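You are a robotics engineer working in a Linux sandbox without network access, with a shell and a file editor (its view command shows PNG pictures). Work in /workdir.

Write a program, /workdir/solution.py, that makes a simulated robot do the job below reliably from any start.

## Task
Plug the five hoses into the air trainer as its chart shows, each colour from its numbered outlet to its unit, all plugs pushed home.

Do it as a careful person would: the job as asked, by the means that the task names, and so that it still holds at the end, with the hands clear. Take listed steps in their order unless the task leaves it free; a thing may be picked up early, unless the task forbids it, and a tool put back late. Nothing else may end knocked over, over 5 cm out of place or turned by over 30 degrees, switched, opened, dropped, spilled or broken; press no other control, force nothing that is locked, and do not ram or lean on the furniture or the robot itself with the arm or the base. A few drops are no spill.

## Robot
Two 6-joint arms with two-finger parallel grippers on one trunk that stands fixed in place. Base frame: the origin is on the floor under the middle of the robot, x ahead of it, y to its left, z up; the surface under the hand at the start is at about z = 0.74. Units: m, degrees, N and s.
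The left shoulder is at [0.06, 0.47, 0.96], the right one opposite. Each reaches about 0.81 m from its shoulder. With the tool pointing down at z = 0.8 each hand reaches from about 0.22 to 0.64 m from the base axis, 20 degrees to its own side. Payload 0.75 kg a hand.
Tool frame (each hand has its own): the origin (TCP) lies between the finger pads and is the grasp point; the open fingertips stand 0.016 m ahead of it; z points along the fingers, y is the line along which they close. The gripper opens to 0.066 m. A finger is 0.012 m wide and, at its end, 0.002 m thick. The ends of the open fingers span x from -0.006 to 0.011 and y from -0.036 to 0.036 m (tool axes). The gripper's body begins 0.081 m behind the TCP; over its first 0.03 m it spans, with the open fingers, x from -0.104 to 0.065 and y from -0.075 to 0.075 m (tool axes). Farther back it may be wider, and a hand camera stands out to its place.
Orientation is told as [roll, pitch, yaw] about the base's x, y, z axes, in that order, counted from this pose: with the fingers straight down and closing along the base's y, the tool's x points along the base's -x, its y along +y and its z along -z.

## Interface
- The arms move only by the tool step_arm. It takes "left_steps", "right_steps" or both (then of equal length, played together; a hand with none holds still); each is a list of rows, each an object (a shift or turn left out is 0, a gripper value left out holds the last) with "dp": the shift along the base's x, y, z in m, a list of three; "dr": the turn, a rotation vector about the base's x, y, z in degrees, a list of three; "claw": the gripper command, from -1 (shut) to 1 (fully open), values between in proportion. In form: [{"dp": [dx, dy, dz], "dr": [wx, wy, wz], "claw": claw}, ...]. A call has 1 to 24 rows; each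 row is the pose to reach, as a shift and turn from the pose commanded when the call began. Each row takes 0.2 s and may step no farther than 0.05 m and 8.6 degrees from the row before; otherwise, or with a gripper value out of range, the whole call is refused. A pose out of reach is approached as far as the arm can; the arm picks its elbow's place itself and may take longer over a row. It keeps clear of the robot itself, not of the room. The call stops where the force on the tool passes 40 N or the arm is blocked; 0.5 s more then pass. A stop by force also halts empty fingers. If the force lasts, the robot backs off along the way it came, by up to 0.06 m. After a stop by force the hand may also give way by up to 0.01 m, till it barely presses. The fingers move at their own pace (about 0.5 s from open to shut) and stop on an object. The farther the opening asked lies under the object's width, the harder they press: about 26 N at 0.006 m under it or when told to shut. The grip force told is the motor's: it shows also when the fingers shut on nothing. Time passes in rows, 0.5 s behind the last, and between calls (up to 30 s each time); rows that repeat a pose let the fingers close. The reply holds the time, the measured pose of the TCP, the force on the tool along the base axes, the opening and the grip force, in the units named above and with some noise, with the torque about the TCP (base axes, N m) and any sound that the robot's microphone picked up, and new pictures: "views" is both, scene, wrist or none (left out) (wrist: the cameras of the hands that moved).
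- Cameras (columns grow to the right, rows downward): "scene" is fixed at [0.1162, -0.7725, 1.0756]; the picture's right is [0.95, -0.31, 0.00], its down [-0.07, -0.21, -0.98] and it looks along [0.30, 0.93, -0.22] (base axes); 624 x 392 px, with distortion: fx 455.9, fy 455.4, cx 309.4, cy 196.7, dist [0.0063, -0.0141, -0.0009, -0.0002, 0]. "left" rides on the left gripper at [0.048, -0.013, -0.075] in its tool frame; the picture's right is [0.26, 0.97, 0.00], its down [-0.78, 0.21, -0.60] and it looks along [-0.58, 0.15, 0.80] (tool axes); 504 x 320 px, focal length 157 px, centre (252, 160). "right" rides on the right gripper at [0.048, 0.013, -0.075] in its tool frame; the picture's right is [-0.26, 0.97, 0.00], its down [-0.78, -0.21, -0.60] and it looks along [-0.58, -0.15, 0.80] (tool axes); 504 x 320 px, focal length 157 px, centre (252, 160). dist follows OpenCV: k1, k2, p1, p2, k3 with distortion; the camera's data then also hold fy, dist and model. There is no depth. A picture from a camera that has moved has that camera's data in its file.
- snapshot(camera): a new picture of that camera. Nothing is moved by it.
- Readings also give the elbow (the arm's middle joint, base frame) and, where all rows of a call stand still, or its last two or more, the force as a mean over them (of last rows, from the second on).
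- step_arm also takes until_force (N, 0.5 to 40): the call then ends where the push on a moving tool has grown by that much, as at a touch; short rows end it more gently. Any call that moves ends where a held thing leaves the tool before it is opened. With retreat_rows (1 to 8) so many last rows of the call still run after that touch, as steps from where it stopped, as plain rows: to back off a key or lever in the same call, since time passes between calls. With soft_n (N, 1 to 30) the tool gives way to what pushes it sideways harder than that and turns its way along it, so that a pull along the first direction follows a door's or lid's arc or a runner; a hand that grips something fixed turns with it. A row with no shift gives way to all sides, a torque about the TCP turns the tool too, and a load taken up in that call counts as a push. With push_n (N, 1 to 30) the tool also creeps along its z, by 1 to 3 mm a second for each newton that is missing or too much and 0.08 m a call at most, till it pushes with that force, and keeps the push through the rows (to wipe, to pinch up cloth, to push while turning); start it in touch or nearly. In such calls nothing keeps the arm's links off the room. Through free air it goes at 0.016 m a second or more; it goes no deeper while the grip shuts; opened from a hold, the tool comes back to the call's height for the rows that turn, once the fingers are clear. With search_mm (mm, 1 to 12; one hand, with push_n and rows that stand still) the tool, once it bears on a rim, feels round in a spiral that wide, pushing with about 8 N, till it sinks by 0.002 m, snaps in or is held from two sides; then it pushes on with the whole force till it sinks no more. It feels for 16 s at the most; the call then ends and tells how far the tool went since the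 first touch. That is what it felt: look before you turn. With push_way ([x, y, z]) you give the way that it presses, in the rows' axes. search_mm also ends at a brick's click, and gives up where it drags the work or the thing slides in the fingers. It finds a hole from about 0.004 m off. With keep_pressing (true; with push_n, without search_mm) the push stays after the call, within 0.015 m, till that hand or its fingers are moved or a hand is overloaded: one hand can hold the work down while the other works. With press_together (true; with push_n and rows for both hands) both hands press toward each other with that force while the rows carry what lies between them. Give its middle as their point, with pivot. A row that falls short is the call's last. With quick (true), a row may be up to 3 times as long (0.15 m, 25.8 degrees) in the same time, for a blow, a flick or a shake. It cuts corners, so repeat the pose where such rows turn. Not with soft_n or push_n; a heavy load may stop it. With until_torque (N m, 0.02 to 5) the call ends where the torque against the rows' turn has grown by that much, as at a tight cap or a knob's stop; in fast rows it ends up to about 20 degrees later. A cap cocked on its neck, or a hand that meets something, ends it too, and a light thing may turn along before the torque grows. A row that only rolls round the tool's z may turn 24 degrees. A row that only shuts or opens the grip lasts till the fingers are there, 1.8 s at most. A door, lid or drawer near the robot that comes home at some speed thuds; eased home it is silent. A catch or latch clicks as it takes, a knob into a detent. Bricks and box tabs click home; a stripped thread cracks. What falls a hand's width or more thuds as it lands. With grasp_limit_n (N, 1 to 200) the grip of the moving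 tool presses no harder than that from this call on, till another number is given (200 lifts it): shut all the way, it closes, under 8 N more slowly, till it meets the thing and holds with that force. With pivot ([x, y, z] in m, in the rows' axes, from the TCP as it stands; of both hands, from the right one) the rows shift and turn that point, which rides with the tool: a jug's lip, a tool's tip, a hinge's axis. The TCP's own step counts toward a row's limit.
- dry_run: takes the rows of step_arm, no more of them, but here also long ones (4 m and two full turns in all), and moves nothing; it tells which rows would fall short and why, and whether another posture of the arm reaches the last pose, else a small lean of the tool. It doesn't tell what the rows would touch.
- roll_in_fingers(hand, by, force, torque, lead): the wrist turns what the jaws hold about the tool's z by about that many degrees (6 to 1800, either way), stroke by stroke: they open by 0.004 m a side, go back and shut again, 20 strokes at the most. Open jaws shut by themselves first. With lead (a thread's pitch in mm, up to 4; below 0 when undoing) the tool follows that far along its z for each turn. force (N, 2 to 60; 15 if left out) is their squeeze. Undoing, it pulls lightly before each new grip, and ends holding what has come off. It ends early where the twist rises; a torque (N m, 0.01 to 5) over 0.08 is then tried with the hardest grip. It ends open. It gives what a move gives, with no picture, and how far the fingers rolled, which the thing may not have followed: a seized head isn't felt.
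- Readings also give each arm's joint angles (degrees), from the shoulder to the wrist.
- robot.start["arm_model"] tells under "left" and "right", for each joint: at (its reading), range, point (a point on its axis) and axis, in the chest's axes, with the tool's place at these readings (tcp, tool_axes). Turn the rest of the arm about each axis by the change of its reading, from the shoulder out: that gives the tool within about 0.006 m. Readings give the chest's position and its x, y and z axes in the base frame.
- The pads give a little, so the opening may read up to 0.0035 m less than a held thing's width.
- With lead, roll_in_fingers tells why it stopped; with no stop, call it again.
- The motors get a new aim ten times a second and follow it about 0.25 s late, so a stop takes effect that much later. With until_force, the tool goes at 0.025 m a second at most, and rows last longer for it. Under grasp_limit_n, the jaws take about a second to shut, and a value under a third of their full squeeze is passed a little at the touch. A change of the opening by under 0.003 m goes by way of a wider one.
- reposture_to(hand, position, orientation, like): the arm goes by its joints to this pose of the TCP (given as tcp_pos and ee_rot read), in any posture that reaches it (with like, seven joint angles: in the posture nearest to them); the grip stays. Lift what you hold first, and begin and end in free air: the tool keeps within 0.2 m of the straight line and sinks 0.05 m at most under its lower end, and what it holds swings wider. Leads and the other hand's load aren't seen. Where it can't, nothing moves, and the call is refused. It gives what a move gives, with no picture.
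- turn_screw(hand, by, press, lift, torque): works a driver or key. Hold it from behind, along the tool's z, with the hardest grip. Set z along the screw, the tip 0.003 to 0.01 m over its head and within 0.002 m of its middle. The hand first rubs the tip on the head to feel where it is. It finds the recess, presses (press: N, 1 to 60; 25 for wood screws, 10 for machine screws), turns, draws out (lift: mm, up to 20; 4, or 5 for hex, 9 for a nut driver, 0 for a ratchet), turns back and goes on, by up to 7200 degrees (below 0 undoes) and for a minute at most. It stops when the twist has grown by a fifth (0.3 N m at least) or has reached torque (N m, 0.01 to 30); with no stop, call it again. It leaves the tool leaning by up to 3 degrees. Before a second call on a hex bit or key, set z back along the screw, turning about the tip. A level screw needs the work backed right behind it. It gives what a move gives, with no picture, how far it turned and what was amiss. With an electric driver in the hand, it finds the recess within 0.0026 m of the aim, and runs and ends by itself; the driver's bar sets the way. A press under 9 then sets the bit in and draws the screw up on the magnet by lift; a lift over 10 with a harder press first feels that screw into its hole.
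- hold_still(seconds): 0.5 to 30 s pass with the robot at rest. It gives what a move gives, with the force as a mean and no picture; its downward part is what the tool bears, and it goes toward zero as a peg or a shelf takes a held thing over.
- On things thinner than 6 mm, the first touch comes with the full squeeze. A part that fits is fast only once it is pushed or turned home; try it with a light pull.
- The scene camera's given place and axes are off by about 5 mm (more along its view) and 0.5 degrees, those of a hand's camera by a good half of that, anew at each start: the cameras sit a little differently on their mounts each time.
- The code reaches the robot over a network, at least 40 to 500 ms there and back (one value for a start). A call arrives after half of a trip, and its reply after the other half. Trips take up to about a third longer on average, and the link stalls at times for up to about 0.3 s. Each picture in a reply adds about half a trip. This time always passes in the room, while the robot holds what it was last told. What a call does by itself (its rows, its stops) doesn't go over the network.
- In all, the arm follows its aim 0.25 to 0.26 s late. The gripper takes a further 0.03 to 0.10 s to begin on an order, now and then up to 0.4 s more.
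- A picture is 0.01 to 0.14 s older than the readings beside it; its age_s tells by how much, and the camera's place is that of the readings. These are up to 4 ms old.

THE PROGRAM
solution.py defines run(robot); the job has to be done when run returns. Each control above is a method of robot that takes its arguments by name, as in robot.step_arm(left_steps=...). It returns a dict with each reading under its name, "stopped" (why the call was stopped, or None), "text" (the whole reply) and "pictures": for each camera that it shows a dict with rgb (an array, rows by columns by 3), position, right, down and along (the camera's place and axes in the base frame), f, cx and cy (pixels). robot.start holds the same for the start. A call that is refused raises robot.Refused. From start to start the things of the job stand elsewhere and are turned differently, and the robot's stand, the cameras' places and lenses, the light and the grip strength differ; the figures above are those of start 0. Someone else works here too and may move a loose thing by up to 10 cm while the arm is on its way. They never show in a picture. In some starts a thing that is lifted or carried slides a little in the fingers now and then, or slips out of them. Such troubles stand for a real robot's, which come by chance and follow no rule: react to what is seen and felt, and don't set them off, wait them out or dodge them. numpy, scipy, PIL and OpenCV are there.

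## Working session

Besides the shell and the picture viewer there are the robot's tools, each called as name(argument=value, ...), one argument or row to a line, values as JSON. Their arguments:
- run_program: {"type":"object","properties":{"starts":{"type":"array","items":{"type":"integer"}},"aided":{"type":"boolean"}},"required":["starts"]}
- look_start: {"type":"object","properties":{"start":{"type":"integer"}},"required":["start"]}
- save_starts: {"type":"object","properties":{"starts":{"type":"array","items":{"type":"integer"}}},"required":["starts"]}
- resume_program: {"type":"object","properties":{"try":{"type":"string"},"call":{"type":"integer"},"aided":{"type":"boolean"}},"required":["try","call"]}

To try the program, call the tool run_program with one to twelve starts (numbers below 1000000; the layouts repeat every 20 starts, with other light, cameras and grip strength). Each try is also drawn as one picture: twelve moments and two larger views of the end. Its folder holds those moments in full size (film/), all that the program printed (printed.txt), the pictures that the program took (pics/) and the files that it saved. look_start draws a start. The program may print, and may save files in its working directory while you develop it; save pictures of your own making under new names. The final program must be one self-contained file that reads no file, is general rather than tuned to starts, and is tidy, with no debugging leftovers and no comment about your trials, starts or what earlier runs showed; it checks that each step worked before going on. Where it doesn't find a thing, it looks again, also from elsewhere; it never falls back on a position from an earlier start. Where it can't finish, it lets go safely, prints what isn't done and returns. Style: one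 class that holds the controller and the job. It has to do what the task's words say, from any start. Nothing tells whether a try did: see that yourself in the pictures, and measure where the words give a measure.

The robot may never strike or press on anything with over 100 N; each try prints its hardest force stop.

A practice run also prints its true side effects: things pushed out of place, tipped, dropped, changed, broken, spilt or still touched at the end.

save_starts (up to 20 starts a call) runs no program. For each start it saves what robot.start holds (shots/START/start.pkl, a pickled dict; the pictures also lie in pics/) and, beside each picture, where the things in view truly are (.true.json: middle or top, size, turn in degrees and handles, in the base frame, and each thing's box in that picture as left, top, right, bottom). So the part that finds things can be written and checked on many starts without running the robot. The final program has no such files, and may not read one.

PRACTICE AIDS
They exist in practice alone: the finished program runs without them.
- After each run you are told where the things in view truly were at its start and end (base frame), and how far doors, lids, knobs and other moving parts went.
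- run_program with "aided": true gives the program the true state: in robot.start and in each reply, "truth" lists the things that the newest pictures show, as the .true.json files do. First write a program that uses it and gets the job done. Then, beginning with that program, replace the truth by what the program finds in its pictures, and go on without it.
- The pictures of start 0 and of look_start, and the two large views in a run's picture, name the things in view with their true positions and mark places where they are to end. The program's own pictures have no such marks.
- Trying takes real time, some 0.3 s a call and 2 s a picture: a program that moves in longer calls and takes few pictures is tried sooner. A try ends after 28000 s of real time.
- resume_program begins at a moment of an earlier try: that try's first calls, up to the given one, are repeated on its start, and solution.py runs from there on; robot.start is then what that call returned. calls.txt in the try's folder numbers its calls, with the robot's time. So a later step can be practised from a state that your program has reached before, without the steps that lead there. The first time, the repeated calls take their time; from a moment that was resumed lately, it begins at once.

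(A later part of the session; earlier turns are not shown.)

```bash
cd /workdir && cat src/00_head.py src/10_geom.py src/20_loc.py
```

```text
"""Plug five hoses into the air trainer as its chart shows.

All planning is done in the trainer's frame: the origin lies on the table under
the middle outlet, x points into the sockets, y to the left and z up (metres).
Each hand camera locates itself against the trainer's printed features, which
corrects the arm's own, rather rough, pose readings.
"""
from types import SimpleNamespace as Record

import cv2
import numpy as np
from scipy import ndimage
from scipy.optimize import linear_sum_assignment
from scipy.spatial.transform import Rotation


class HosePlugger:
    """The controller and the job."""

    HANDS = ("left", "right")

    # The trainer. Sockets are listed from left to right.
    SOCKET_Y = np.array([302.9, 227.9, 152.95, 72, 36, 0, -36, -72, -152, -232]) / 1000
    SOCKET_Z = 0.048
    OUTLETS = (3, 4, 5, 6, 7)
    UNITS = (0, 1, 2, 8, 9)
    CHART_X = 0.1163
    CHART_ROWS_Z = 0.2822 - 0.03518 * np.arange(5)

    # A plug as cylinders (from, to, radius) along its x: hose end, ferrule, body and pin.
    PLUG = np.array([[-25, -22, 3.2], [-22, -12, 4.6], [-12, 12, 7.5], [12, 26, 2.7]]) / 1000
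    TIP = np.array([0.026, 0.0, 0.0])
    PIN_LENGTH = 0.014
    REST_Z = 0.0075
    HOSE_LENGTH = 0.33

    # Middle and half range of log(red / green), log(blue / green) and log(brightness),
    # all counted from the table's colour in the same picture.
    MATERIALS = {
        "red": ((1.0, 0.0, -0.6), (0.55, 0.25, 1.6)),
        "green": ((-0.6, -0.42, -0.6), (0.36, 0.3, 1.6)),
        "blue": ((-0.28, 0.66, -0.5), (0.25, 0.38, 1.6)),
        "yellow": ((0.3, -1.08, -0.2), (0.15, 0.48, 1.5)),
        "black": ((0.14, 0.06, -1.1), (0.1, 0.17, 0.95)),
        "brass": ((0.27, -0.33, 0.0), (0.17, 0.3, 1.3)),
        "steel": ((0.14, 0.03, 0.1), (0.09, 0.17, 0.75)),
        "table": ((0.0, 0.0, -0.2), (0.07, 0.09, 1.5)),
    }
    COLOURS = ("red", "green", "blue", "yellow", "black")

    # One finger as three convex parts (mm, tool axes, y counted from its pad).
    FINGER = (
        [[7.9, 0.8, 18.5], [-1.35, 0.1, 15.8], [-27.5, 7.45, -56.1], [18.75, 24.8, -35.7]],
        [[24.85, 16.5, -43.5], [26.4, 26.2, -44.5], [27.9, 26.2, -49.7], [26.0, 27.1, -54.7],
         [21.5, 27.1, -58.9], [20.0, 20.0, -37.85], [-29.2, 8.2, -57.5]],
        [[19.1, 27.2, -59.0], [18.8, 27.5, -82.2], [-18.5, 7.8, -59.3], [-19.4, 8.1, -96.1]],
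    )
    # The gripper's body as boxes (lower and upper corner, tool axes).
    PALM = np.array([[[-30, -75, -111], [30, 75, -81]], [[-104, -30, -140], [-30, 30, -81]],
                     [[30, -40, -110], [70, 40, -62]]]) / 1000
    FULL_OPENING = 0.066
    TOOL_DOWN = np.diag([-1.0, 1.0, -1.0])
    JOINTS = [0, 1, 3, 4, 5, 6]
    STIFFNESS = np.array([70.0, 250.0, 300.0, 85.0, 130.0, 15.0])

    # Where the pads pinch a plug (tool axes), and the TCP's height while it carries one.
    PINCH = np.array([0.003, 0.0, 0.0118])
    CARRY_Z = 0.088

    def __init__(self, robot):
        self.robot = robot
        self.random = np.random.default_rng(0)
        self.edges = self.trainer_edges()
        self.base = self.frame(np.eye(3), [-0.52, 0.0, -0.74])
        self.arms = [self.make_arm(hand) for hand in self.HANDS]
        self.chart = None
        self.views = []
        self.plugged = {}
        self.misses = []
        self.socket_strains = {}
    # ---------------------------------------------------------------- geometry

    @staticmethod
    def frame(rotation, position):
        """A 4 x 4 pose."""
        pose = np.eye(4)
        pose[:3, :3], pose[:3, 3] = rotation, position
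        return pose

    @classmethod
    def nudged(cls, pose, twist):
        """The pose shifted by twist[:3] and turned about its origin by twist[3:]."""
        turn = Rotation.from_rotvec(twist[3:]).as_matrix() if len(twist) > 3 else np.eye(3)
        return cls.frame(turn @ pose[:3, :3], pose[:3, 3] + twist[:3])

    @staticmethod
    def twist(start, end):
        """The shift and turn that take one pose to another."""
        turn = Rotation.from_matrix(end[:3, :3] @ start[:3, :3].T).as_rotvec()
        return np.r_[end[:3, 3] - start[:3, 3], turn]

    @staticmethod
    def carry(pose, points):
        """Points given in a pose's frame, in the frame that the pose is given in."""
        return np.asarray(points) @ pose[:3, :3].T + pose[:3, 3]

    @staticmethod
    def unit(vectors):
        return vectors / (np.linalg.norm(vectors, axis=-1, keepdims=True) + 1e-12)

    @staticmethod
    def project(view, points, camera=None):
        """Pixels of points; those behind the camera land far outside the picture."""
        camera = view.camera if camera is None else camera
        local = (points - camera[..., None, :3, 3]) @ camera[..., :3, :3]
        return local[..., :2] / np.maximum(local[..., 2:], 1e-4) * view.focal + view.centre

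    @staticmethod
    def sample(image, pixels):
        """Bilinear values of a float image; zero outside it."""
        flat = np.clip(pixels, -9, 9999).reshape(-1, 2).astype(np.float32)
        count = len(flat)
        grid = np.pad(flat, ((0, 1024 - count % 1024), (0, 0))).reshape(-1, 1024, 2)
        values = cv2.remap(image, grid, None, cv2.INTER_LINEAR)
        return values.reshape(-1, *image.shape[2:])[:count].reshape(pixels.shape[:-1] + image.shape[2:])

    @classmethod
    def hull_distance(cls, pixels, corners):
        """Signed distance of pixels from the convex hull of corners, negative inside."""
        hull = corners[cv2.convexHull(corners.astype(np.float32), returnPoints=False)[:, 0]]
        normals = cls.unit(np.roll(hull, -1, 0) - hull)[:, ::-1] * [1, -1]
        return (pixels @ normals.T - (hull * normals).sum(1)).max(-1)

    @staticmethod
    def slopes(function, values, step):
        """A function's value and its derivatives (last axis) by finite differences."""
        here = function(values)
        steps = np.eye(len(values)) * step
        return here, np.stack([(function(values + s) - here) / s.sum() for s in steps], -1)

    def best_guess(self, score, mean, covariance, count, rounds=7):
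        """Maximise a score by sampling ever more closely round the best samples."""
        zero = np.zeros(len(mean))
        guesses = mean + self.random.multivariate_normal(zero, covariance, count)
        for _ in range(rounds):
            best = guesses[np.argsort(-score(guesses))[:max(20, count // 60)]]
            spread = self.random.multivariate_normal(zero, 0.3 * np.cov(best.T), count // 2)
            guesses = np.vstack([best, best[self.random.integers(len(best), size=count // 2)] + spread])
        return guesses[0]

    # -------------------------------------------------------------- kinematics

    def make_arm(self, hand):
        """Everything that is known about one arm."""
        start = self.robot.start
        model = start["arm_model"][hand]
        chest = self.frame(np.array(start["chest axes"]).T, start["chest position"])
        tool_axes = Rotation.from_matrix(np.array(model["tool_axes"]).T).as_matrix()
        arm = Record(
            name=hand,
            home_joints=np.radians(model["at"])[self.JOINTS],
            home=chest @ self.frame(tool_axes, model["tcp"]),
            limits=np.radians(model["range"])[self.JOINTS],
            points=self.carry(chest, np.array(model["point"])[self.JOINTS]),
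            axes=self.unit(np.array(model["axis"])[self.JOINTS] @ chest[:3, :3].T),
            lead=np.zeros(6), fixes=[], weights=None, gram=None)
        self.note_readings(arm, start)
        picture = start["pictures"][hand]
        axes = Rotation.from_matrix(np.array([picture[k] for k in ("right", "down", "along")]).T)
        arm.mount = np.linalg.inv(arm.reading) @ self.frame(axes.as_matrix(), picture["position"])
        arm.side = np.sign(arm.points[0, 1])
        return arm

    def note_readings(self, arm, reply):
        turn = Rotation.from_euler("xyz", reply[arm.name + "_ee_rot"], degrees=True).as_matrix()
        arm.reading = self.frame(turn @ self.TOOL_DOWN, reply[arm.name + "_tcp_pos"])
        told = np.radians(reply[arm.name + "_joint angles"])[self.JOINTS]
        arm.joints = self.inverse(arm, arm.reading, told)[0]
        arm.opening = reply[arm.name + "_width"]
        arm.force = np.array(reply.get(arm.name + "_mean force", reply[arm.name + "_ft_force"]))

    def forward(self, arm, joints):
        """The tool's pose as the motors would read it, and the Jacobian (base frame)."""
        turn, shift, axes, points = np.eye(3), np.zeros(3), [], []
        steps = Rotation.from_rotvec(arm.axes * (joints - arm.home_joints)[:, None]).as_matrix()
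        for axis, point, step in zip(arm.axes, arm.points, steps):
            axes.append(turn @ axis)
            points.append(turn @ point + shift)
            turn, shift = turn @ step, shift + turn @ (point - step @ point)
        pose = self.frame(turn, shift) @ arm.home
        return pose, np.hstack([np.cross(axes, pose[:3, 3] - np.array(points)), axes]).T

    def inverse(self, arm, pose, joints):
        """Joint angles near the given ones for a pose, and whether they reach it."""
        for _ in range(30):
            here, jacobian = self.forward(arm, joints)
            miss = self.twist(here, pose)
            if np.abs(miss).max() < 2e-5:
                break
            step = np.linalg.solve(jacobian.T @ jacobian + 1e-5 * np.eye(6), jacobian.T @ miss)
            joints = joints + step * min(1, 0.4 / np.abs(step).max())
        return joints, np.abs(miss).max() < 3e-4

    # ----------------------------------------------------------------- cameras

    def finger_outlines(self, view, mount):
        """The corners of the fingers' parts in a picture."""
        return [self.project(view, (np.array(part) / 1000 + [0, view.opening / 2, 0]) * [1, side, 1], mount)
                for side in (-1, 1) for part in self.FINGER]

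    def finger_mask(self, view, mount):
        mask = np.zeros(view.image.shape[:2], np.uint8)
        for corners in self.finger_outlines(view, mount):
            cv2.fillConvexPoly(mask, cv2.convexHull((corners * 16).astype(np.int32)), 1, shift=4)
        return mask

    def find_edges(self, view, pixels, normals, tints, reach):
        """Offset along each normal at which its tint drops most, and the contrast there."""
        offsets = np.arange(-reach - 1.5, reach + 1.6, 0.5)
        colours = self.sample(view.image, pixels[:, None] + normals[:, None] * offsets[:, None])
        profile = (colours * tints[:, None]).sum(-1) / (colours.mean((1, 2))[:, None] + 10)
        drop = -ndimage.gaussian_filter1d(profile, 1.2, axis=1, order=1, mode="nearest")[:, 2:-2]
        offsets = offsets[3:-3]
        left, middle, right = drop[:, :-2], drop[:, 1:-1], drop[:, 2:]
        peaks = np.where((middle >= left) & (middle > right), middle, 0)
        best = np.arange(len(pixels)), np.argmax(peaks * np.exp(-0.5 * (offsets / reach) ** 2), 1)
        bend = np.maximum(2 * middle[best] - left[best] - right[best], 1e-9)
        return offsets[best[1]] + 0.25 * np.clip((right[best] - left[best]) / bend, -1, 1), 4 * peaks[best]

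    def calibrate_mount(self, arm, views):
        """Find the camera's true place on the hand from the fingers' outlines."""
        spread = np.r_[np.full(3, 0.002), np.full(3, 0.003)]
        outlines = []
        for view in views:
            dark = cv2.GaussianBlur(view.image.max(2), (0, 0), 0.8)
            expected = self.finger_mask(view, arm.mount) > 0
            level = (np.median(dark[expected]) + np.median(dark[~expected])) / 2
            solid = ndimage.binary_fill_holes(ndimage.binary_opening(dark < level))
            near = ndimage.distance_transform_edt(~expected) < 25
            rim = solid & ~ndimage.binary_erosion(solid) & near
            rows, columns = (index[::3] + 6 for index in np.nonzero(rim[6:-6, 6:-6]))
            slope = np.stack(np.gradient(ndimage.gaussian_filter(solid * 1.0, 1.5))[::-1], -1)
            pixels, normals = np.c_[columns, rows], -self.unit(slope[rows, columns])
            offset, _ = self.find_edges(view, pixels, normals, np.full((len(rows), 3), -1.0), 2.0)
            outlines.append(pixels + normals * offset[:, None])

        def misfit(change):
            mount = self.nudged(arm.mount, change)
            return np.concatenate([
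                np.min([self.hull_distance(pixels, part) for part in self.finger_outlines(view, mount)], 0)
                for view, pixels in zip(views, outlines)])

        change = np.zeros(6)
        for scale in np.geomspace(10, 0.3, 16):
            miss, slope = self.slopes(misfit, change, 1e-6)
            weighted = slope.T / (scale ** 2 + miss ** 2) / (1 + (miss / (4 * scale)) ** 2) / 9
            change -= np.linalg.solve(weighted @ slope + np.diag(spread ** -2),
                                      weighted @ miss + change / spread ** 2)
        if np.sum(np.abs(miss) < 0.6) < 130 * len(views):
            return False
        arm.mount = self.nudged(arm.mount, change)
        return True

    # ------------------------------------------------- locating at the trainer

    def trainer_edges(self):
        """Points on the trainer's printed edges, with outward normals and the tint that drops there."""
        bright, yellow, grey = np.full(3, 1 / 3), np.array([0.7, 0.7, -1.4]), np.array([0.6, -1.5, 0.0])
        rows = []

        def line(x, start, end, tint, depth, spacing):
            start, end = np.array(start), np.array(end)
            count = max(1, round(np.linalg.norm(end - start) / spacing))
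            along = self.unit(end - start)
            for share in (np.arange(count) + 0.8) / (count + 0.6):
                rows.append([x, *(start + share * (end - start)), 0, along[1], -along[0], *tint, depth])

        def box(x, y0, y1, z0, z1, *look):
            corners = [(y0, z0), (y1, z0), (y1, z1), (y0, z1)]
            for start, end in zip(corners, corners[1:] + corners[:1]):
                line(x, start, end, *look)

        for index, y in enumerate(self.SOCKET_Y):
            for radius, count, tint in ((0.00933, 20, yellow), (0.00303, 10, -bright)):
                for angle in np.arange(count) * 2 * np.pi / count:
                    out = np.array([0, np.cos(angle), np.sin(angle)])
                    rows.append([*([0, y, self.SOCKET_Z] + radius * out), *out, *tint, 0.003])
            if index in self.OUTLETS:
                box(0, y - 0.01124, y + 0.01124, 0.0657, 0.0881, bright, 0.002, 0.0045)
            else:
                line(0, (y - 0.0295, 0.0693), (y + 0.0295, 0.0693), 2 * bright, 0.002, 0.0045)
                line(0, (y + 0.0295, 0.0866), (y - 0.0295, 0.0866), 2 * bright, 0.002, 0.0045)
        for z in self.CHART_ROWS_Z:
            box(self.CHART_X, -0.02, 0.1025, z - 0.00465, z + 0.00465, [-0.2, -0.2, -0.6], 0.0045, 0.008)
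        box(self.CHART_X, -0.1722, 0.2381, 0.12585, 0.3462, bright, 0.004, 0.01)
        line(0.0008, (-0.276, 0), (0.345, 0), grey, 0.004, 0.008)
        rows = np.array(rows)
        return Record(points=rows[:, :3], normals=rows[:, 3:6], tints=rows[:, 6:9], depths=rows[:, 9:])

    def visible_edges(self, view, camera):
        """Which of the trainer's edge points are neither behind the fingers nor the valves."""
        points, eye = self.edges.points, camera[:3, 3]
        over_valves = eye[2] + (points[:, 2] - eye[2]) * (0.02 - eye[0]) / (points[:, 0] - eye[0]) > 0.115
        return (self.sample(view.clear, self.project(view, points, camera)) > 0.99) & (
            over_valves | (points[:, 0] < 0.01))

    def search_trainer(self, view, tool, covariance):
        """A rough correction of the tool's pose that lays the trainer over the picture."""
        edges = self.edges
        points, tints = edges.points[::3], edges.tints[::3]
        across = (edges.normals * edges.depths)[::3]
        precision = np.linalg.inv(covariance)

        def score(changes):
            poses = np.tile(tool, (len(changes), 1, 1))
            poses[:, :3, :3] = Rotation.from_rotvec(changes[:, 3:]).as_matrix() @ tool[:3, :3]
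            poses[:, :3, 3] += changes[:, :3]
            inner, outer = (self.project(view, points + s * across, poses @ view.arm.mount) for s in (-1, 1))
            inside, outside = self.sample(view.image, inner), self.sample(view.image, outer)
            contrast = ((inside - outside) * tints).sum(-1) / ((inside + outside).mean(-1) / 2 + 10)
            seen = self.sample(view.clear, inner) * self.sample(view.clear, outer)
            surprise = ((changes @ precision) * changes).sum(1)
            return (np.clip(contrast / 0.4, -0.5, 1) * seen).sum(1) - 0.3 * surprise

        return self.best_guess(score, np.zeros(6), 2 * covariance, 9000 if covariance[1, 1] > 1e-4 else 1500, 10)

    def fit_trainer(self, view, tool, covariance, change):
        """Refine a correction of the tool's pose on the trainer's edges."""
        edges, precision = self.edges, np.linalg.inv(covariance)
        for reach in (4.0, 3.0, 2.5, 2.0, 1.5, 1.5):
            camera = self.nudged(tool, change) @ view.arm.mount
            use = np.flatnonzero(self.visible_edges(view, camera))
            if len(use) < 20:
                return None
            points = edges.points[use]
            pixels, slope = self.slopes(
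                lambda c: self.project(view, points, self.nudged(tool, c) @ view.arm.mount), change, 1e-6)
            along, out = (self.project(view, points + 1e-4 * way, camera) - pixels
                          for way in (np.cross(edges.normals[use], [1, 0, 0]), edges.normals[use]))
            normals = self.unit(along)[:, ::-1] * [1, -1]
            size = (normals * out).sum(1) * edges.depths[use, 0] / 1e-4
            normals *= np.sign(size)[:, None]
            offset, contrast = self.find_edges(view, pixels, normals, edges.tints[use], reach)
            trust = np.clip((contrast - 0.05) / 0.15, 0, 1) * np.clip(np.abs(size) / 2, 0, 1) ** 2
            slope = (slope * normals[:, :, None]).sum(1)
            wanted = offset + slope @ change
            for scale in (reach, reach / 2, reach / 3):
                miss = wanted - slope @ change
                weighted = slope.T * trust / (1 + (miss / scale) ** 2) ** 2 / 0.6 ** 2
                change = np.linalg.solve(weighted @ slope + precision, weighted @ wanted)
        matched = (np.abs(wanted - slope @ change) < 0.7) & (contrast > 0.1)
        return Record(change=change, information=weighted @ slope, pull=weighted @ wanted,
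                      matched=int(matched.sum()), share=matched.mean())
```

```bash
cd /workdir && cat src/25_gp.py src/30_move.py src/35_start.py
```

```text
    # ---------------------------------------------- correcting the pose readings

    def posture(self, arm, joints):
        """What the error of a pose reading depends on: joint offsets, sag and the arm's stand."""
        pose, jacobian = self.forward(arm, joints)
        pose = self.base @ pose
        jacobian = np.kron(np.eye(2), self.base[:3, :3]) @ jacobian
        stand = np.eye(6)
        stand[:3, 3:] = np.cross(np.eye(3), pose[:3, 3]).T
        basis = np.hstack([jacobian * [0.008, 0.003, 0.005, 0.03, 0.025, 0.045],
                           jacobian[:, 1:3] * jacobian[2, 1:3] * 0.005,
                           stand * [0.007, 0.007, 0.005, 0.003, 0.003, 0.02],
                           np.vstack([np.zeros((3, 3)), pose[:3, :3]]) * 0.002])
        return Record(joints=joints, pose=pose, basis=basis)

    @staticmethod
    def error_covariance(these, those):
        """How the reading errors of two lists of postures go together."""
        apart = ((np.array([p.joints for p in these])[:, None] - [p.joints for p in those]) ** 2).sum(-1)
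        alike = np.exp(-apart / 2) + 0.3 * np.exp(-apart / 0.05)
        return (np.vstack([p.basis for p in these]) @ np.vstack([p.basis for p in those]).T
                + np.kron(alike, np.diag([0.0004 ** 2] * 3 + [0.0016 ** 2] * 3)))

    def learn_error(self, arm, posture, error, information):
        """Add a measured reading error to the arm's Gaussian-process model."""
        posture.error = error
        posture.noise = np.linalg.inv(information + np.eye(6)) + np.diag([1e-4 ** 2] * 3 + [7e-4 ** 2] * 3)
        arm.fixes = arm.fixes[:6] + arm.fixes[6:][-30:] + [posture]
        gram = self.error_covariance(arm.fixes, arm.fixes)
        for index, fix in enumerate(arm.fixes):
            gram[6 * index:6 * index + 6, 6 * index:6 * index + 6] += fix.noise
        arm.gram = gram
        arm.weights = np.linalg.solve(gram, np.concatenate([fix.error for fix in arm.fixes]))

    def expected_error(self, arm, posture):
        return self.error_covariance([posture], arm.fixes) @ arm.weights if arm.fixes else np.zeros(6)

    def tool(self, arm, joints=None):
        """The tool's true pose in the trainer's frame."""
        posture = self.posture(arm, arm.joints if joints is None else joints)
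        return self.nudged(posture.pose, self.expected_error(arm, posture))

    def joints_for(self, arm, pose, joints, rounds=3):
        """Joint angles near the given ones that truly put the tool at a pose; None if out of reach."""
        for _ in range(rounds):
            aim = self.forward(arm, joints)[0] @ np.linalg.inv(self.tool(arm, joints)) @ pose
            joints, reached = self.inverse(arm, aim, joints)
        return joints if reached else None

    def posture_for(self, arm, pose):
        """Joint angles for a pose with the elbow up and the wrist bent down; None if there are none."""
        joints, reached = self.inverse(arm, np.linalg.inv(self.base) @ pose, arm.home_joints)
        if not reached:
            return None
        if joints[4] < 0:
            joints = joints * [1, 1, 1, 1, -1, 1] + [0, 0, 0, np.pi, 0, np.pi]
        joints = self.joints_for(arm, pose, (joints + np.pi) % (2 * np.pi) - np.pi, 2)
        if joints is None or joints[4] < 0.12 or joints[2] < 0.35:
            return None
        return joints if np.all((joints > arm.limits[:, 0] + 0.1) & (joints < arm.limits[:, 1] - 0.04)) else None

    def locate(self, view):
        """Give a view its true camera pose, and learn from it."""
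        arm = view.arm
        posture = self.posture(arm, view.joints)
        covariance = self.error_covariance([posture], [posture])
        if arm.fixes:
            shared = self.error_covariance([posture], arm.fixes)
            covariance = covariance - shared @ np.linalg.solve(arm.gram, shared.T)
        covariance = covariance + covariance.T + np.diag([3e-4 ** 2] * 3 + [1.5e-3 ** 2] * 3)
        tool = self.tool(arm, view.joints)
        unsure = np.trace(covariance[:3, :3]) > 0.002 ** 2 or np.trace(covariance[3:, 3:]) > 0.012 ** 2
        fit = self.fit_trainer(view, tool, covariance,
                               self.search_trainer(view, tool, covariance) if unsure else np.zeros(6))
        view.located = fit is not None and fit.matched >= (100 if unsure else 30) and fit.share > 0.45
        if view.located:
            change = np.linalg.solve(fit.information + 0.01 * np.linalg.inv(covariance), fit.pull)
            self.learn_error(arm, posture, self.twist(posture.pose, self.nudged(tool, change)), fit.information)
        view.tool = self.tool(arm, view.joints)
        view.camera = view.tool @ arm.mount
        return view

    def photograph(self, arm):
        picture = self.robot.snapshot(camera=arm.name)["pictures"][arm.name]
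        view = Record(arm=arm, image=picture["rgb"].astype(np.float32), focal=picture["f"],
                      centre=np.array([picture["cx"], picture["cy"]]) - 0.5,
                      joints=arm.joints, opening=arm.opening)
        free = 1 - self.finger_mask(view, arm.mount)
        view.unhidden, view.clear = (
            cv2.erode(free, np.ones((size, size)), borderValue=0).astype(np.float32) for size in (3, 7))
        return view

    def look(self, arm):
        view = self.locate(self.photograph(arm))
        self.classify(view)
        return view
    # ------------------------------------------------------------------ moving

    def send(self, arm, commands, opening=None, **options):
        """Run one call whose rows are these commanded joint angles."""
        start = self.forward(arm, arm.joints + arm.lead)[0]
        rows = []
        for joints in commands:
            change = self.twist(start, self.forward(arm, joints)[0])
            rows.append({"dp": change[:3].tolist(), "dr": np.degrees(change[3:]).tolist()})
            if opening is not None:
                rows[-1]["claw"] = float(np.clip(2 * opening / self.FULL_OPENING - 1, -1, 1))
        reply = self.robot.step_arm(**{arm.name + "_steps": rows}, **options)
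        self.note_readings(arm, reply)
        arm.lead = np.zeros(6) if reply["stopped"] else commands[-1] - arm.joints
        return reply

    def stiction(self, arm, joints):
        """How far each joint's command must lead before the joint gives way."""
        reach = np.linalg.norm(self.forward(arm, joints)[0][:2, 3] - arm.points[0, :2])
        return np.radians([0.16, 0.08 + 1.42 * reach, 0.34, 0.11, 0.09, 0.11])

    def follow(self, arm, path, opening=None, **options):
        """Go through free air along joint angles, leading each joint by its stiction."""
        commands, before, lead = [], arm.joints, arm.lead
        for joints in path:
            step = joints - before
            lead = np.where(np.abs(step) > 4e-4, np.sign(step) * self.stiction(arm, joints), lead)
            commands.append(joints + lead)
            before = joints
        commands.append(commands[-1])
        for first in range(0, len(commands), 24):
            reply = self.send(arm, commands[first:first + 24], opening, **options)
            if reply["stopped"]:
                return reply
        band = self.stiction(arm, arm.joints)
        slid = (arm.joints - (before - step)) * np.sign(step) > np.radians([0.06, 0.06, 0.12, 0.2, 0.15, 0.2])
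        arm.lead = np.where(slid, lead, np.clip(arm.lead, -0.9 * band, 0.9 * band))
        return reply

    def trim(self, arm, goal, point, slack, tries=6):
        """Creep until a point that rides with the tool is within slack (x, y, z) of its goal."""
        for _ in range(tries):
            tool = self.tool(arm)
            miss = np.r_[self.carry(goal, point) - self.carry(tool, point), self.twist(tool, goal)[3:]]
            if np.linalg.norm(miss[:3] / slack) < 1:
                return True
            jacobian = self.jacobian_at(arm, arm.joints, tool[:3, :3] @ point)
            if np.linalg.norm(miss[:3]) < 0.003:
                jacobian[:, 1] = 0
            weights = 1 / np.r_[slack, np.full(3, 0.06)]
            step = np.linalg.lstsq(np.vstack([jacobian * weights[:, None], np.eye(6) / 0.05]),
                                   np.r_[miss * weights, np.zeros(6)], rcond=None)[0]
            self.follow(arm, [arm.joints + 0.85 * step])
        return False

    def jacobian_at(self, arm, joints, offset):
        """The Jacobian, in the trainer's axes, of a point at this offset from the TCP."""
        jacobian = np.kron(np.eye(2), self.base[:3, :3]) @ self.forward(arm, joints)[1]
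        jacobian[:3] += np.cross(jacobian[3:].T, offset).T
        return jacobian

    def bear(self, arm, goal, force, **options):
        """In contact: make for a pose so that the fingertips would push there with this force."""
        joints = self.joints_for(arm, goal, arm.joints)
        if joints is None:
            raise RuntimeError(f"the {arm.name} hand can't reach its goal")
        torques = self.jacobian_at(arm, joints, 0.013 * goal[:3, 2])[:3].T @ force
        start = arm.joints + arm.lead
        end = (joints + torques / self.STIFFNESS
               + self.stiction(arm, joints) * np.clip((joints - arm.joints) / 0.001, -1, 1))
        count = 2 + int(np.abs(end - start).max() / 0.02)
        return self.send(arm, list(np.linspace(start, end, count + 1)[1:]) + [end] * 2, **options)

    def move(self, arm, goal, opening=None, pace=0.03):
        """Take the tool along a straight line to a pose."""
        start, first = self.tool(arm), arm.joints
        last = self.posture_for(arm, goal)
        if last is None:
            raise RuntimeError(f"the {arm.name} hand can't reach its goal")
        count = 1 + int(max(np.linalg.norm(goal[:3, 3] - start[:3, 3]) / pace, np.linalg.norm(last - first) / 0.09,
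                            np.linalg.norm(self.twist(start, goal)[3:]) / 0.08))
        path = []
        for share in np.arange(1, count) / count:
            share -= 0.04 * np.sin(2 * np.pi * share)
            blend = first + share * (last - first)
            pose = self.frame(self.tool(arm, blend)[:3, :3], start[:3, 3] + share * (goal - start)[:3, 3])
            joints = self.joints_for(arm, pose, blend, 1)
            path.append(blend if joints is None else joints)
        stopped = self.follow(arm, path + [last], opening)["stopped"]
        if stopped:
            raise RuntimeError(f"the {arm.name} hand was stopped: {stopped}")

    def set_opening(self, arm, opening, **options):
        return self.send(arm, [arm.joints + arm.lead] * 2, opening, **options)

    @classmethod
    def attitude(cls, tilt, heading=0.0, lean=0.0):
        """Tool axes with the fingers tilted forward, leaning sideways and headed (degrees)."""
        return Rotation.from_euler("yxz", [-tilt, lean, heading], degrees=True).as_matrix() @ cls.TOOL_DOWN


    # ------------------------------------------------------------ getting ready

    def station(self, arm, x, y, z, tilt, heading=0.0, nearest=0.05):
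        """A pose in the trainer's frame, kept on the arm's own side of the robot."""
        y = self.base[1, 3] + arm.side * max(arm.side * (y - self.base[1, 3]), nearest)
        return self.frame(self.attitude(tilt, heading), [x, y, z])

    def park(self, arm):
        """Take a hand out of the other one's way."""
        position = self.tool(arm)[:3, 3]
        if arm.side * (position[1] - self.base[1, 3]) < 0.28 or position[2] < 0.17:
            self.move(arm, self.station(arm, -0.16, position[1], 0.22, 0, nearest=0.3))

    def check_camera(self, arm):
        """Hold the fingers up against the room and calibrate the hand's camera on them."""
        for heading, height in ((15, 1.15), (30, 1.2), (0, 1.22)):
            place = self.carry(self.base, [0.4, 0.4 * arm.side, height])
            self.move(arm, self.frame(self.attitude(55, heading * arm.side), place), 0.02, pace=0.035)
            views = [self.photograph(arm)]
            self.set_opening(arm, self.FULL_OPENING)
            if self.calibrate_mount(arm, views + [self.photograph(arm)]):
                return
        raise RuntimeError(f"the {arm.name} camera doesn't show its fingers")

    def find_trainer(self, arm):
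        """Look ahead for the trainer and tie the robot's base to it."""
        spread = np.diag([0.03, 0.07, 0.006, 0.04, 0.04, 0.04]) ** 2
        for aside, shift in ((0.05, 0.0), (0.1, 0.1), (0.2, -0.1), (0.0, 0.2), (0.3, -0.2)):
            self.move(arm, self.frame(self.attitude(30), self.carry(self.base, [0.36, aside * arm.side, 0.97])))
            view = self.photograph(arm)
            tool = self.nudged(self.tool(arm), np.array([0, shift, 0]))
            fit = self.fit_trainer(view, tool, spread, self.search_trainer(view, tool, spread))
            if fit and fit.matched > 250 and fit.share > 0.6:
                wrist = [0, 0, -0.2]
                self.base[:3, 3] += (self.carry(self.nudged(tool, fit.change), wrist)
                                     - self.carry(self.tool(arm), wrist))
                self.locate(view)
                return
        raise RuntimeError("the trainer wasn't found")

    def study_trainer(self, arm, back):
        """Views of the chart and of the units on this arm's side."""
        units = np.mean([y for y in self.SOCKET_Y[list(self.UNITS)] if y * arm.side > 0])
        views = []
        for pose in (self.station(arm, -0.1 - back, 0.0, 0.3, 30, nearest=0.08),
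                     self.station(arm, -0.07 - back, 0.0, 0.13, 25),
                     self.station(arm, -0.055 - back, units, 0.12, 15)):
            self.move(arm, pose)
            views.append(self.look(arm))
        self.park(arm)
        return [view for view in views if view.located]

    def flatten(self, views, x, y, z, width, height):
        """An upright picture, a pixel to the millimetre, of a patch that faces the robot."""
        rows, columns = np.mgrid[height / 2:-height / 2:-0.001, width / 2:-width / 2:-0.001]
        points = np.dstack([np.full_like(rows, x), y + columns, z + rows])

        def worth(view):
            pixels = self.project(view, points)
            size = cv2.contourArea(pixels[[0, 0, -1, -1], [0, -1, -1, 0]].astype(np.float32))
            return size * self.sample(view.clear, pixels).mean() ** 30 * (view.camera[2, 3] > 2 * x)

        view = max(views, key=worth)
        return self.sample(view.image, self.project(view, points))

    def word_shape(self, patch):
        """The ink of a word, cropped and scaled so that two prints of it look alike."""
        grey = patch.mean(2)
        ink = np.clip(1 - grey / (ndimage.grey_closing(grey, size=(3, 15)) + 1), 0, 1)
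        rows, columns = (np.flatnonzero(sums >= 0.35 * np.percentile(sums, 90)) for sums in (ink.sum(1), ink.sum(0)))
        word = cv2.resize(ink[rows[0]:rows[-1] + 1, columns[0]:columns[-1] + 1], (48, 12),
                          interpolation=cv2.INTER_AREA)
        word = cv2.GaussianBlur(word, (0, 0), 0.8)
        return self.unit((word - word.mean(1, keepdims=True)).ravel())

    def read_chart(self, views):
        """Each colour's two sockets from left to right; None if the chart isn't read for sure."""
        labels = [self.word_shape(self.flatten(views, 0, self.SOCKET_Y[unit], 0.078, 0.058, 0.014))
                  for unit in self.UNITS]
        words, bars = [], []
        for z in self.CHART_ROWS_Z:
            patch = self.flatten(views, self.CHART_X, -0.097, z + 0.0045, 0.142, 0.033)
            words.append(self.word_shape(patch))
            bar = self.flatten(views, self.CHART_X, 0.02, z, 0.06, 0.003).mean((0, 1))
            red, green, blue = np.log((bar + 3) / (np.percentile(patch, 80, (0, 1)) + 3))
            bars.append(np.array([red - green, blue - green]) + self.MATERIALS["steel"][0][:2])
        hoses = np.array([self.MATERIALS[colour][0][:2] for colour in self.COLOURS])
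        colours = np.linalg.norm(np.array(bars)[:, None] - hoses, axis=2).argmin(1)
        alike = np.array(words) @ np.array(labels).T
        units = linear_sum_assignment(alike, maximize=True)[1]
        self.log("chart", colours, np.array(bars).ravel(), units, alike.max(1), np.sort(alike, 1)[:, -2])
        if len(set(colours)) < 5 or np.sum(units == alike.argmax(1)) < 4:
            return None
        return {self.COLOURS[colour]: sorted((outlet, self.UNITS[unit]))
                for colour, outlet, unit in zip(colours, self.OUTLETS, units)}

    def get_ready(self):
        """Calibrate both cameras, find the trainer and read its chart."""
        for arm in self.arms:
            self.check_camera(arm)
        self.find_trainer(self.arms[0])
        for back in (0.0, 0.03, -0.015):
            views = [view for arm in self.arms for view in self.study_trainer(arm, back)]
            self.chart = all(arm.fixes for arm in self.arms) and views and self.read_chart(views)
            if self.chart:
                return
        raise RuntimeError("the chart couldn't be read")
```

```bash
cd /workdir && cat src/40_see.py src/45_plugfit.py src/50_plan.py
```

```text
    # ------------------------------------------------------------ finding plugs

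    def classify(self, view):
        """Give a view, for each material, how much each pixel looks like it."""
        pixels = self.project(view, np.mgrid[-0.28:-0.02:0.01, -0.28:0.42:0.01, 0:1].reshape(3, -1).T)
        seen = self.sample(view.clear, pixels) > 0.99
        table = np.median(self.sample(view.image, pixels[seen]), 0) if seen.any() else view.image.mean((0, 1))
        logs = np.log((cv2.GaussianBlur(view.image, (0, 0), 0.6) + 3) / (table + 3))
        tones = np.dstack([logs[..., 0] - logs[..., 1], logs[..., 2] - logs[..., 1], logs.mean(2)])
        view.shows = {name: (view.unhidden / (1 + (((tones - middle) / span) ** 2).sum(2) ** 3)).astype(np.float32)
                      for name, (middle, span) in self.MATERIALS.items()}

    def likeness(self, view, colour, centres, axes):
        """How much a view looks like a plug of this colour at each centre and axis (0 to 1)."""
        sights = self.unit(view.camera[:3, 3] - centres)
        across = self.unit(np.cross(sights, axes))
        slant = (sights * axes).sum(1)
        slant = np.clip(slant / np.sqrt(1.01 - slant ** 2), -1.2, 1.2)[:, None, None]

        def share(image, spots, shift=0.0):
            along, aside = np.array(spots).T[..., None] / 1000
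            points = centres[:, None] + (along + shift) * axes[:, None] + aside * across[:, None]
            return self.sample(image, self.project(view, points)).mean(1)

        own, brass, steel = (view.shows[name] for name in (colour, "brass", "steel"))
        rear, front = -0.003 * np.maximum(slant, 0), -0.003 * np.minimum(slant, 0)
        body = share(own, [(x, y) for x in (-9, -3, 3, 9) for y in (-5, 0, 5)])
        ferrule = share(np.maximum(brass, 0.5 * steel), [(x, y) for x in (-16, -19) for y in (-2, 0, 2)], rear)
        pin = share(steel, [(17, 0), (20, 0), (22, 0)], front)
        around = (share(own, [(x, y) for x in (-7, 0, 7) for y in (-11, 11)])
                  + share(own, [(17, y) for y in (-6, 0, 6)], 2 * front)
                  + share(own, [(-17, y) for y in (-6, 0, 6)], rear)) / 3
        return body * (0.3 + 0.45 * ferrule + 0.25 * pin) * (1 - 0.7 * around)

    @staticmethod
    def direction(heading, rise):
        return np.stack([np.cos(heading) * np.cos(rise), np.sin(heading) * np.cos(rise), np.sin(rise)], -1)

    @classmethod
    def plug_pose(cls, centre, axis):
        """A plug's pose with its y level."""
        side = cls.unit(np.cross([0, 0, 1], axis))
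        return cls.frame(np.c_[axis, side, np.cross(axis, side)], centre)

    def spot_plugs(self, view, colour):
        """The plugs of one colour that seem to lie on the table in a view, best first."""
        grid = np.mgrid[-0.33:-0.006:0.002, -0.33:0.45:0.002, self.REST_Z:1][..., 0].transpose(1, 2, 0)
        thick = cv2.blur(self.sample(view.shows[colour], self.project(view, grid)), (5, 5))
        centres = grid.reshape(-1, 3)[np.argsort(-thick, None)[:min((thick > 0.55).sum(), 1500)]]
        headings = np.arange(0, 2 * np.pi, np.pi / 18)
        guesses = np.c_[np.repeat(centres[:, :2], len(headings), 0), np.tile(headings, len(centres))]

        def score(values):
            return self.likeness(view, colour, np.c_[values[:, :2], np.full(len(values), self.REST_Z)],
                                 self.direction(values[:, 2], 0 * values[:, 2]))

        scores, plugs = score(guesses), []
        while len(plugs) < 4 and scores.max(initial=0) > 0.25:
            first = guesses[scores.argmax()]
            best = self.best_guess(score, first, np.diag([0.0015, 0.0015, 0.1]) ** 2, 240, 3)
            pose = self.plug_pose([*best[:2], self.REST_Z], self.direction(best[2], 0))
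            plugs.append(Record(colour=colour, pose=pose, score=score(best[None])[0], view=view))
            scores[np.linalg.norm(guesses[:, :2] - first[:2], axis=1) < 0.013] = 0
        return sorted(plugs, key=lambda plug: -plug.score)
    # ------------------------------------------------------- a plug's exact pose

    def plug_outlines(self, view, camera, pose):
        """The rim points of each of a plug's cylinders in a picture."""
        angles = np.linspace(0, 2 * np.pi, 20, endpoint=False)
        return [self.project(view, self.carry(pose, np.vstack(
            [np.c_[np.full(20, x), radius * np.cos(angles), radius * np.sin(angles)] for x in ends])), camera)
            for *ends, radius in self.PLUG]

    def plug_layers(self, view, camera, pose, pixels):
        """The share of each pixel that shows each cylinder and, last, the background."""
        outlines = self.plug_outlines(view, camera, pose)
        eye = (camera[:3, 3] - pose[:3, 3]) @ pose[:3, 0]
        layers = np.ones((len(outlines) + 1, *pixels.shape[:-1]))
        for part in np.argsort(np.maximum(self.PLUG[:, 0] - eye, eye - self.PLUG[:, 1])):
            layers[part] = layers[-1] * (0.5 - 0.5 * np.tanh(self.hull_distance(pixels, outlines[part]) / 0.8))
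            layers[-1] -= layers[part]
        return layers

    def plug_evidence(self, view, camera, pose):
        """Normal equations that draw a plug's outlines onto the colour edges near them."""
        corners = np.vstack(self.plug_outlines(view, camera, pose))
        left, top = np.maximum(corners.min(0) - 6, 0).astype(int)
        right, bottom = np.minimum(corners.max(0) + 7, view.image.shape[1::-1]).astype(int)
        if right < left + 8 or bottom < top + 8 or (right - left) * (bottom - top) > 30000:
            return np.zeros((6, 6)), np.zeros(6)
        pixels = np.stack(np.meshgrid(np.arange(left, right), np.arange(top, bottom)), -1).astype(float)
        image = view.image[top:bottom, left:right]
        image = (image - 0.5 * image.mean(2, keepdims=True)) / (image.mean() + 10)
        layers, slope = self.slopes(lambda change: self.plug_layers(
            view, camera, pose @ self.nudged(np.eye(4), change), pixels), np.zeros(6), 1e-5)
        cores = [layer[..., None] ** 4 + 1e-12 for layer in layers]
        colours = np.array([cv2.GaussianBlur(image * core, (0, 0), 1.3)
                            / cv2.GaussianBlur(core, (0, 0), 1.3)[..., None] for core in cores])
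        miss = image - (colours * layers[..., None]).sum(0)
        slope = np.einsum("lyxc,lyxp->yxcp", colours, slope)
        trust = view.unhidden[top:bottom, left:right] * (layers[0] < 0.03) / (1 + (miss ** 2).sum(2) / 0.25 ** 2)
        weighted = (slope * trust[..., None, None]).reshape(-1, 6).T / 0.25 ** 2
        return weighted @ slope.reshape(-1, 6), weighted @ miss.ravel()

    def fit_plug(self, sights, guess, expected, spread, rounds=10):
        """A plug's pose from (view, camera) pairs, and its uncertainty; the spread is in its own axes."""
        pose, precision = guess, np.diag(np.array(spread) ** -2.0)
        for _ in range(rounds):
            evidence = [self.plug_evidence(view, camera, pose) for view, camera in sights]
            information = sum(item[0] for item in evidence) + precision
            pull = sum(item[1] for item in evidence) + precision @ self.twist(np.eye(4), np.linalg.inv(pose) @ expected)
            change = np.linalg.solve(information, pull)
            pose = pose @ self.nudged(np.eye(4), 1.6 * change)
            if np.abs(change * [1, 1, 1, 0, 0.02, 0.02]).max() < 2e-5:
                break
        return pose, np.sqrt(np.diag(np.linalg.inv(information)))


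    # ----------------------------------------------------------------- planning

    def fixtures(self):
        """Boxes (lower and upper corner) round what the hands must keep clear of."""
        boxes = [[[0, -0.276, 0], [0.12, 0.345, 0.095]],
                 [[0.01, -0.095, 0], [0.12, 0.095, 0.125]],
                 [[0.11, -0.18, 0], [0.13, 0.245, 0.35]],
                 [[-0.13, 0.445, 0], [0.2, 0.8, 0.18]],
                 [[-0.3, 0.475, 0], [0.2, 0.8, 0.03]],
                 self.carry(self.base, [[-1, -1, 0], [0.2, 1, 0.83]])]
        boxes += [[[0.012, y - 0.018, 0], [0.045, y + 0.018, 0.165]] for y in self.SOCKET_Y[list(self.UNITS)]]
        return np.array(boxes)

    def clearance(self, pose, opening):
        """The least distance from the gripper to the fixtures, and from its body to the hoses."""
        grid = np.mgrid[0:1:6j, 0:1:7j, 0:1:3j].reshape(3, -1).T
        palm = self.carry(pose, np.vstack([low + grid * (high - low) for low, high in self.PALM]))
        corners = np.vstack(self.FINGER) / 1000 + [0, opening / 2, 0]
        corners = np.vstack([corners, (corners + corners[0]) / 2])
        points = np.vstack([palm, self.carry(pose, np.vstack([corners, corners * [1, -1, 1]]))])[:, None]
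        boxes = self.fixtures()
        gaps = np.maximum(np.maximum(boxes[:, 0] - points, points - boxes[:, 1]), 0)
        over_hoses = palm[:, 2] - np.interp(palm[:, 0], [-0.13, -0.07], [0.015, 0.055])
        return min(np.linalg.norm(gaps, axis=2).min(), over_hoses.min())

    def strain(self, arm, pose):
        """How awkward a pose is for an arm; infinite if it can't be taken."""
        gap = self.clearance(pose, 0.03)
        joints = self.posture_for(arm, pose) if gap > 0.002 else None
        if joints is None:
            return np.inf
        shoulder, elbow, roll, wrist, spin = np.abs(np.degrees(joints[1:]))
        excess = [(shoulder - 60) / 5, (60 - elbow) / 18, (roll - 80) / 30, (24 - wrist) / 8,
                  (spin - 155) / 12, (0.01 - gap) / 0.008]
        return np.sum(np.maximum(excess, 0) ** 2)

    def hold_for(self, tilt, along=0.0):
        """A plug's pose in the tool's frame when the fingers take it with this tilt."""
        turn = self.attitude(tilt).T
        return self.frame(turn, self.PINCH + (0.003 - along) * turn[:, 0])

    def tool_for(self, plug_pose, hold, lean):
        """The tool's pose that has a held plug at this pose, leaning sideways round the plug."""
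        roll = Rotation.from_euler("x", lean, degrees=True).as_matrix()
        return plug_pose @ self.frame(roll, np.zeros(3)) @ np.linalg.inv(hold)

    def socket_pose(self, socket, depth):
        """The pose of a plug whose tip is this deep in a socket."""
        return self.frame(np.eye(3), np.array([depth, self.SOCKET_Y[socket], self.SOCKET_Z]) - self.TIP)

    def easiest_lean(self, arm, plug_pose, hold, leans):
        """The least strain with which an arm has a held plug at a pose, and the lean for it."""
        return min((self.strain(arm, self.tool_for(plug_pose, hold, lean)) + 0.3 * (lean / max(leans)) ** 2, lean)
                   for lean in leans)

    def socket_lean(self, arm, socket, hold):
        return self.easiest_lean(arm, self.socket_pose(socket, self.PIN_LENGTH), hold, range(-24, 25, 8))

    def occupied(self, views, points, own=None):
        """How surely a hose is at each point: every view that sees the point shows its colour."""
        agreed, seen = np.ones((len(self.COLOURS), len(points))), np.zeros(len(points), bool)
        for view in views:
            pixels = self.project(view, points)
            sees = self.sample(view.unhidden, pixels) > 0.99
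            shown = np.array([self.sample(view.shows[colour], pixels) for colour in self.COLOURS])
            if own is not None:
                shown *= np.all([self.hull_distance(pixels, part) > 1.5
                                 for part in self.plug_outlines(view, view.camera, own)], 0)
            agreed, seen = np.minimum(agreed, np.where(sees, shown, 1)), seen | sees
        raised = np.array([[colour in self.plugged.values()] for colour in self.COLOURS]) & (points[:, 0] > -0.15)
        return (agreed * (raised | (points[:, 2] < 0.025))).max(0) * seen

    def clutter(self, views, plug, pose, opening):
        """How much lies where the fingers come down, or would be caught between them."""
        heights, aside, along = np.meshgrid(np.arange(0.004, 0.055, 0.005),
                                            np.linspace(-1, 1, 9) * (opening / 2 + 0.002), [-0.005, 0, 0.005])
        spots = np.c_[along.ravel(), aside.ravel(), self.REST_Z - heights.ravel()] + self.PINCH
        return self.occupied(views, self.carry(pose, spots), plug.pose).sum()

    def grips(self, plug):
        """The ways to take a plug, each with its strain."""
        grips = []
        for arm in self.arms:
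            if arm.side * (plug.pose[1, 3] - self.base[1, 3]) < -0.13:
                continue
            for tilt in (26, 20, 33, 40, 10, -5, -20):
                if tilt < 20 and any(grip.cost < 1 for grip in grips):
                    break
                hold = self.hold_for(tilt)
                cost, lean = self.easiest_lean(arm, plug.pose, hold, range(-16, 17, 8))
                if cost < np.inf:
                    grips.append(Record(plug=plug, arm=arm, tilt=tilt, lean=lean,
                                        cost=cost + 0.2 * abs(tilt - 26) / 7))
        return grips

    def plan(self, plug):
        """The best grip for a plug; its socket is None if that hand can only bring it nearer."""
        grips = self.grips(plug)
        for grip in grips:
            key = grip.arm.name, plug.socket, grip.tilt
            if key not in self.socket_strains:
                self.socket_strains[key] = self.socket_lean(grip.arm, plug.socket, self.hold_for(grip.tilt))[0]
            grip.socket = plug.socket if self.socket_strains[key] < 2.5 else None
            grip.cost += min(self.socket_strains[key], 2.5)
        return min(grips, key=lambda grip: grip.cost, default=None)

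    def hose_path(self, first, second):
        """Roughly where a hose will lie, seen from above, with its plugs at these poses."""
        share = np.linspace(0, 1, 30)[:, None]
        ends = [self.carry(pose, [self.PLUG[0, 1], 0, 0]) for pose in (first, second)]
        for bow in np.arange(0.03, 0.25, 0.01):
            path = ((1 - share) ** 2 * ((1 + 2 * share) * ends[0] - 3 * share * bow * first[:3, 0])
                    + share ** 2 * ((3 - 2 * share) * ends[1] - 3 * (1 - share) * bow * second[:3, 0]))
            if np.linalg.norm(np.diff(path, axis=0), axis=1).sum() > self.HOSE_LENGTH:
                break
        return path[:, :2]

    def assign_sockets(self, plugs):
        """Give each loose plug the socket that leaves its hose untwisted, and its other end's pose."""
        for plug in plugs:
            sockets = self.chart[plug.colour]
            taken = [socket for socket in sockets if socket in self.plugged]
            twins = [other.pose for other in plugs if other.colour == plug.colour and other is not plug]
            if taken:
                plug.socket, plug.other_end = sum(sockets) - taken[0], self.socket_pose(taken[0], self.PIN_LENGTH)
            elif twins:
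                on_left = np.cross((plug.pose + twins[0])[:3, 0], (plug.pose - twins[0])[:3, 3])[2] > 0
                plug.socket, plug.other_end = sockets[0 if on_left else 1], twins[0]
            else:
                plug.socket = max(sockets, key=lambda socket: abs(self.SOCKET_Y[socket] - plug.pose[1, 3]))
                plug.other_end = None

    def drawback(self, plug, plugs):
        """What speaks against plugging this plug in before the others."""
        if plug.other_end is None:
            return 6.0
        sockets = self.chart[plug.colour]
        outward = 1 if plug.socket == sockets[0] else -1
        crossing = outward * (self.SOCKET_Y[plug.socket] - plug.other_end[1, 3]) < 0.015
        path = self.hose_path(self.socket_pose(plug.socket, self.PIN_LENGTH), plug.other_end)
        gaps = [np.linalg.norm(path[:20 if other.colour == plug.colour else 30] - other.pose[:2, 3], axis=1).min()
                for other in plugs if other is not plug]
        return 8 * crossing + 2 * np.clip((0.04 - np.array(gaps)) / 0.025, 0, 1).sum()

    def choose(self, plugs):
        """The grip to take next; None if no plug can be taken."""
        self.assign_sockets(plugs)
        choices = []
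        for plug in plugs:
            grip = self.plan(plug)
            if grip:
                pose = self.tool_for(plug.pose, self.hold_for(grip.tilt), grip.lean)
                grip.clutter = self.clutter(self.views, plug, pose, 0.024)
                misses = sum(colour == plug.colour and np.linalg.norm(place - plug.pose[:3, 3]) < 0.02
                             for colour, place in self.misses)
                rank = (0.2 * grip.cost + min(grip.clutter / 2, 5) + self.drawback(plug, plugs) + 3 * misses
                        + 2 * (1 - plug.score) - 0.7 * (plug.colour in self.plugged.values()))
                self.log(" ", plug.colour, plug.socket, self.show(plug.pose), "score %.2f" % plug.score, grip.arm.name, grip.tilt, grip.lean, grip.socket, "cost %.1f clutter %.1f drawback %.1f rank %.1f" % (grip.cost, grip.clutter, self.drawback(plug, plugs), rank))
                choices.append((rank, grip))
        return min(choices, key=lambda choice: choice[0], default=(0, None))[1]

    def resting_place(self, grip, hold):
        """Where to lay a plug so that the hand nearest to its socket can take it well."""
        plug, socket_y = grip.plug, self.SOCKET_Y[grip.plug.socket]
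        taker = max(self.arms, key=lambda arm: arm.side * (socket_y - self.base[1, 3]))
        middle = plug.pose[1, 3] if taker is grip.arm else self.base[1, 3] + 0.025 * taker.side
        footprint = np.mgrid[-0.02:0.026:0.005, -0.02:0.021:0.005, -0.002:0.04:0.008].reshape(3, -1).T
        places = []
        for x in np.arange(-0.2, -0.08, 0.02):
            for y in middle + np.arange(-0.06, 0.061, 0.02):
                away = 0.0 if plug.other_end is None else y - plug.other_end[1, 3]
                pose = self.plug_pose([x, y, self.REST_Z], self.direction(np.clip(3 * away, -0.5, 0.5), 0))
                taut = max(np.hypot(x + 0.05, away) - 0.24, 0) * (plug.colour in self.plugged.values())
                places.append((self.occupied(self.views, self.carry(pose, footprint), plug.pose).sum() / 10
                               + 10 * abs(y - middle) + 5 * abs(x + 0.14) + 100 * taut, pose))
        places = [(cost + min(self.easiest_lean(taker, pose, self.hold_for(33), (-16, 0, 16))[0], 9) + strain,
                   pose, lean) for cost, pose in sorted(places, key=lambda place: place[0])[:25]
                  for strain, lean in [self.easiest_lean(grip.arm, pose, hold, (-16, 0, 16))]]
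        return min(places, key=lambda place: place[0])[1:]
```

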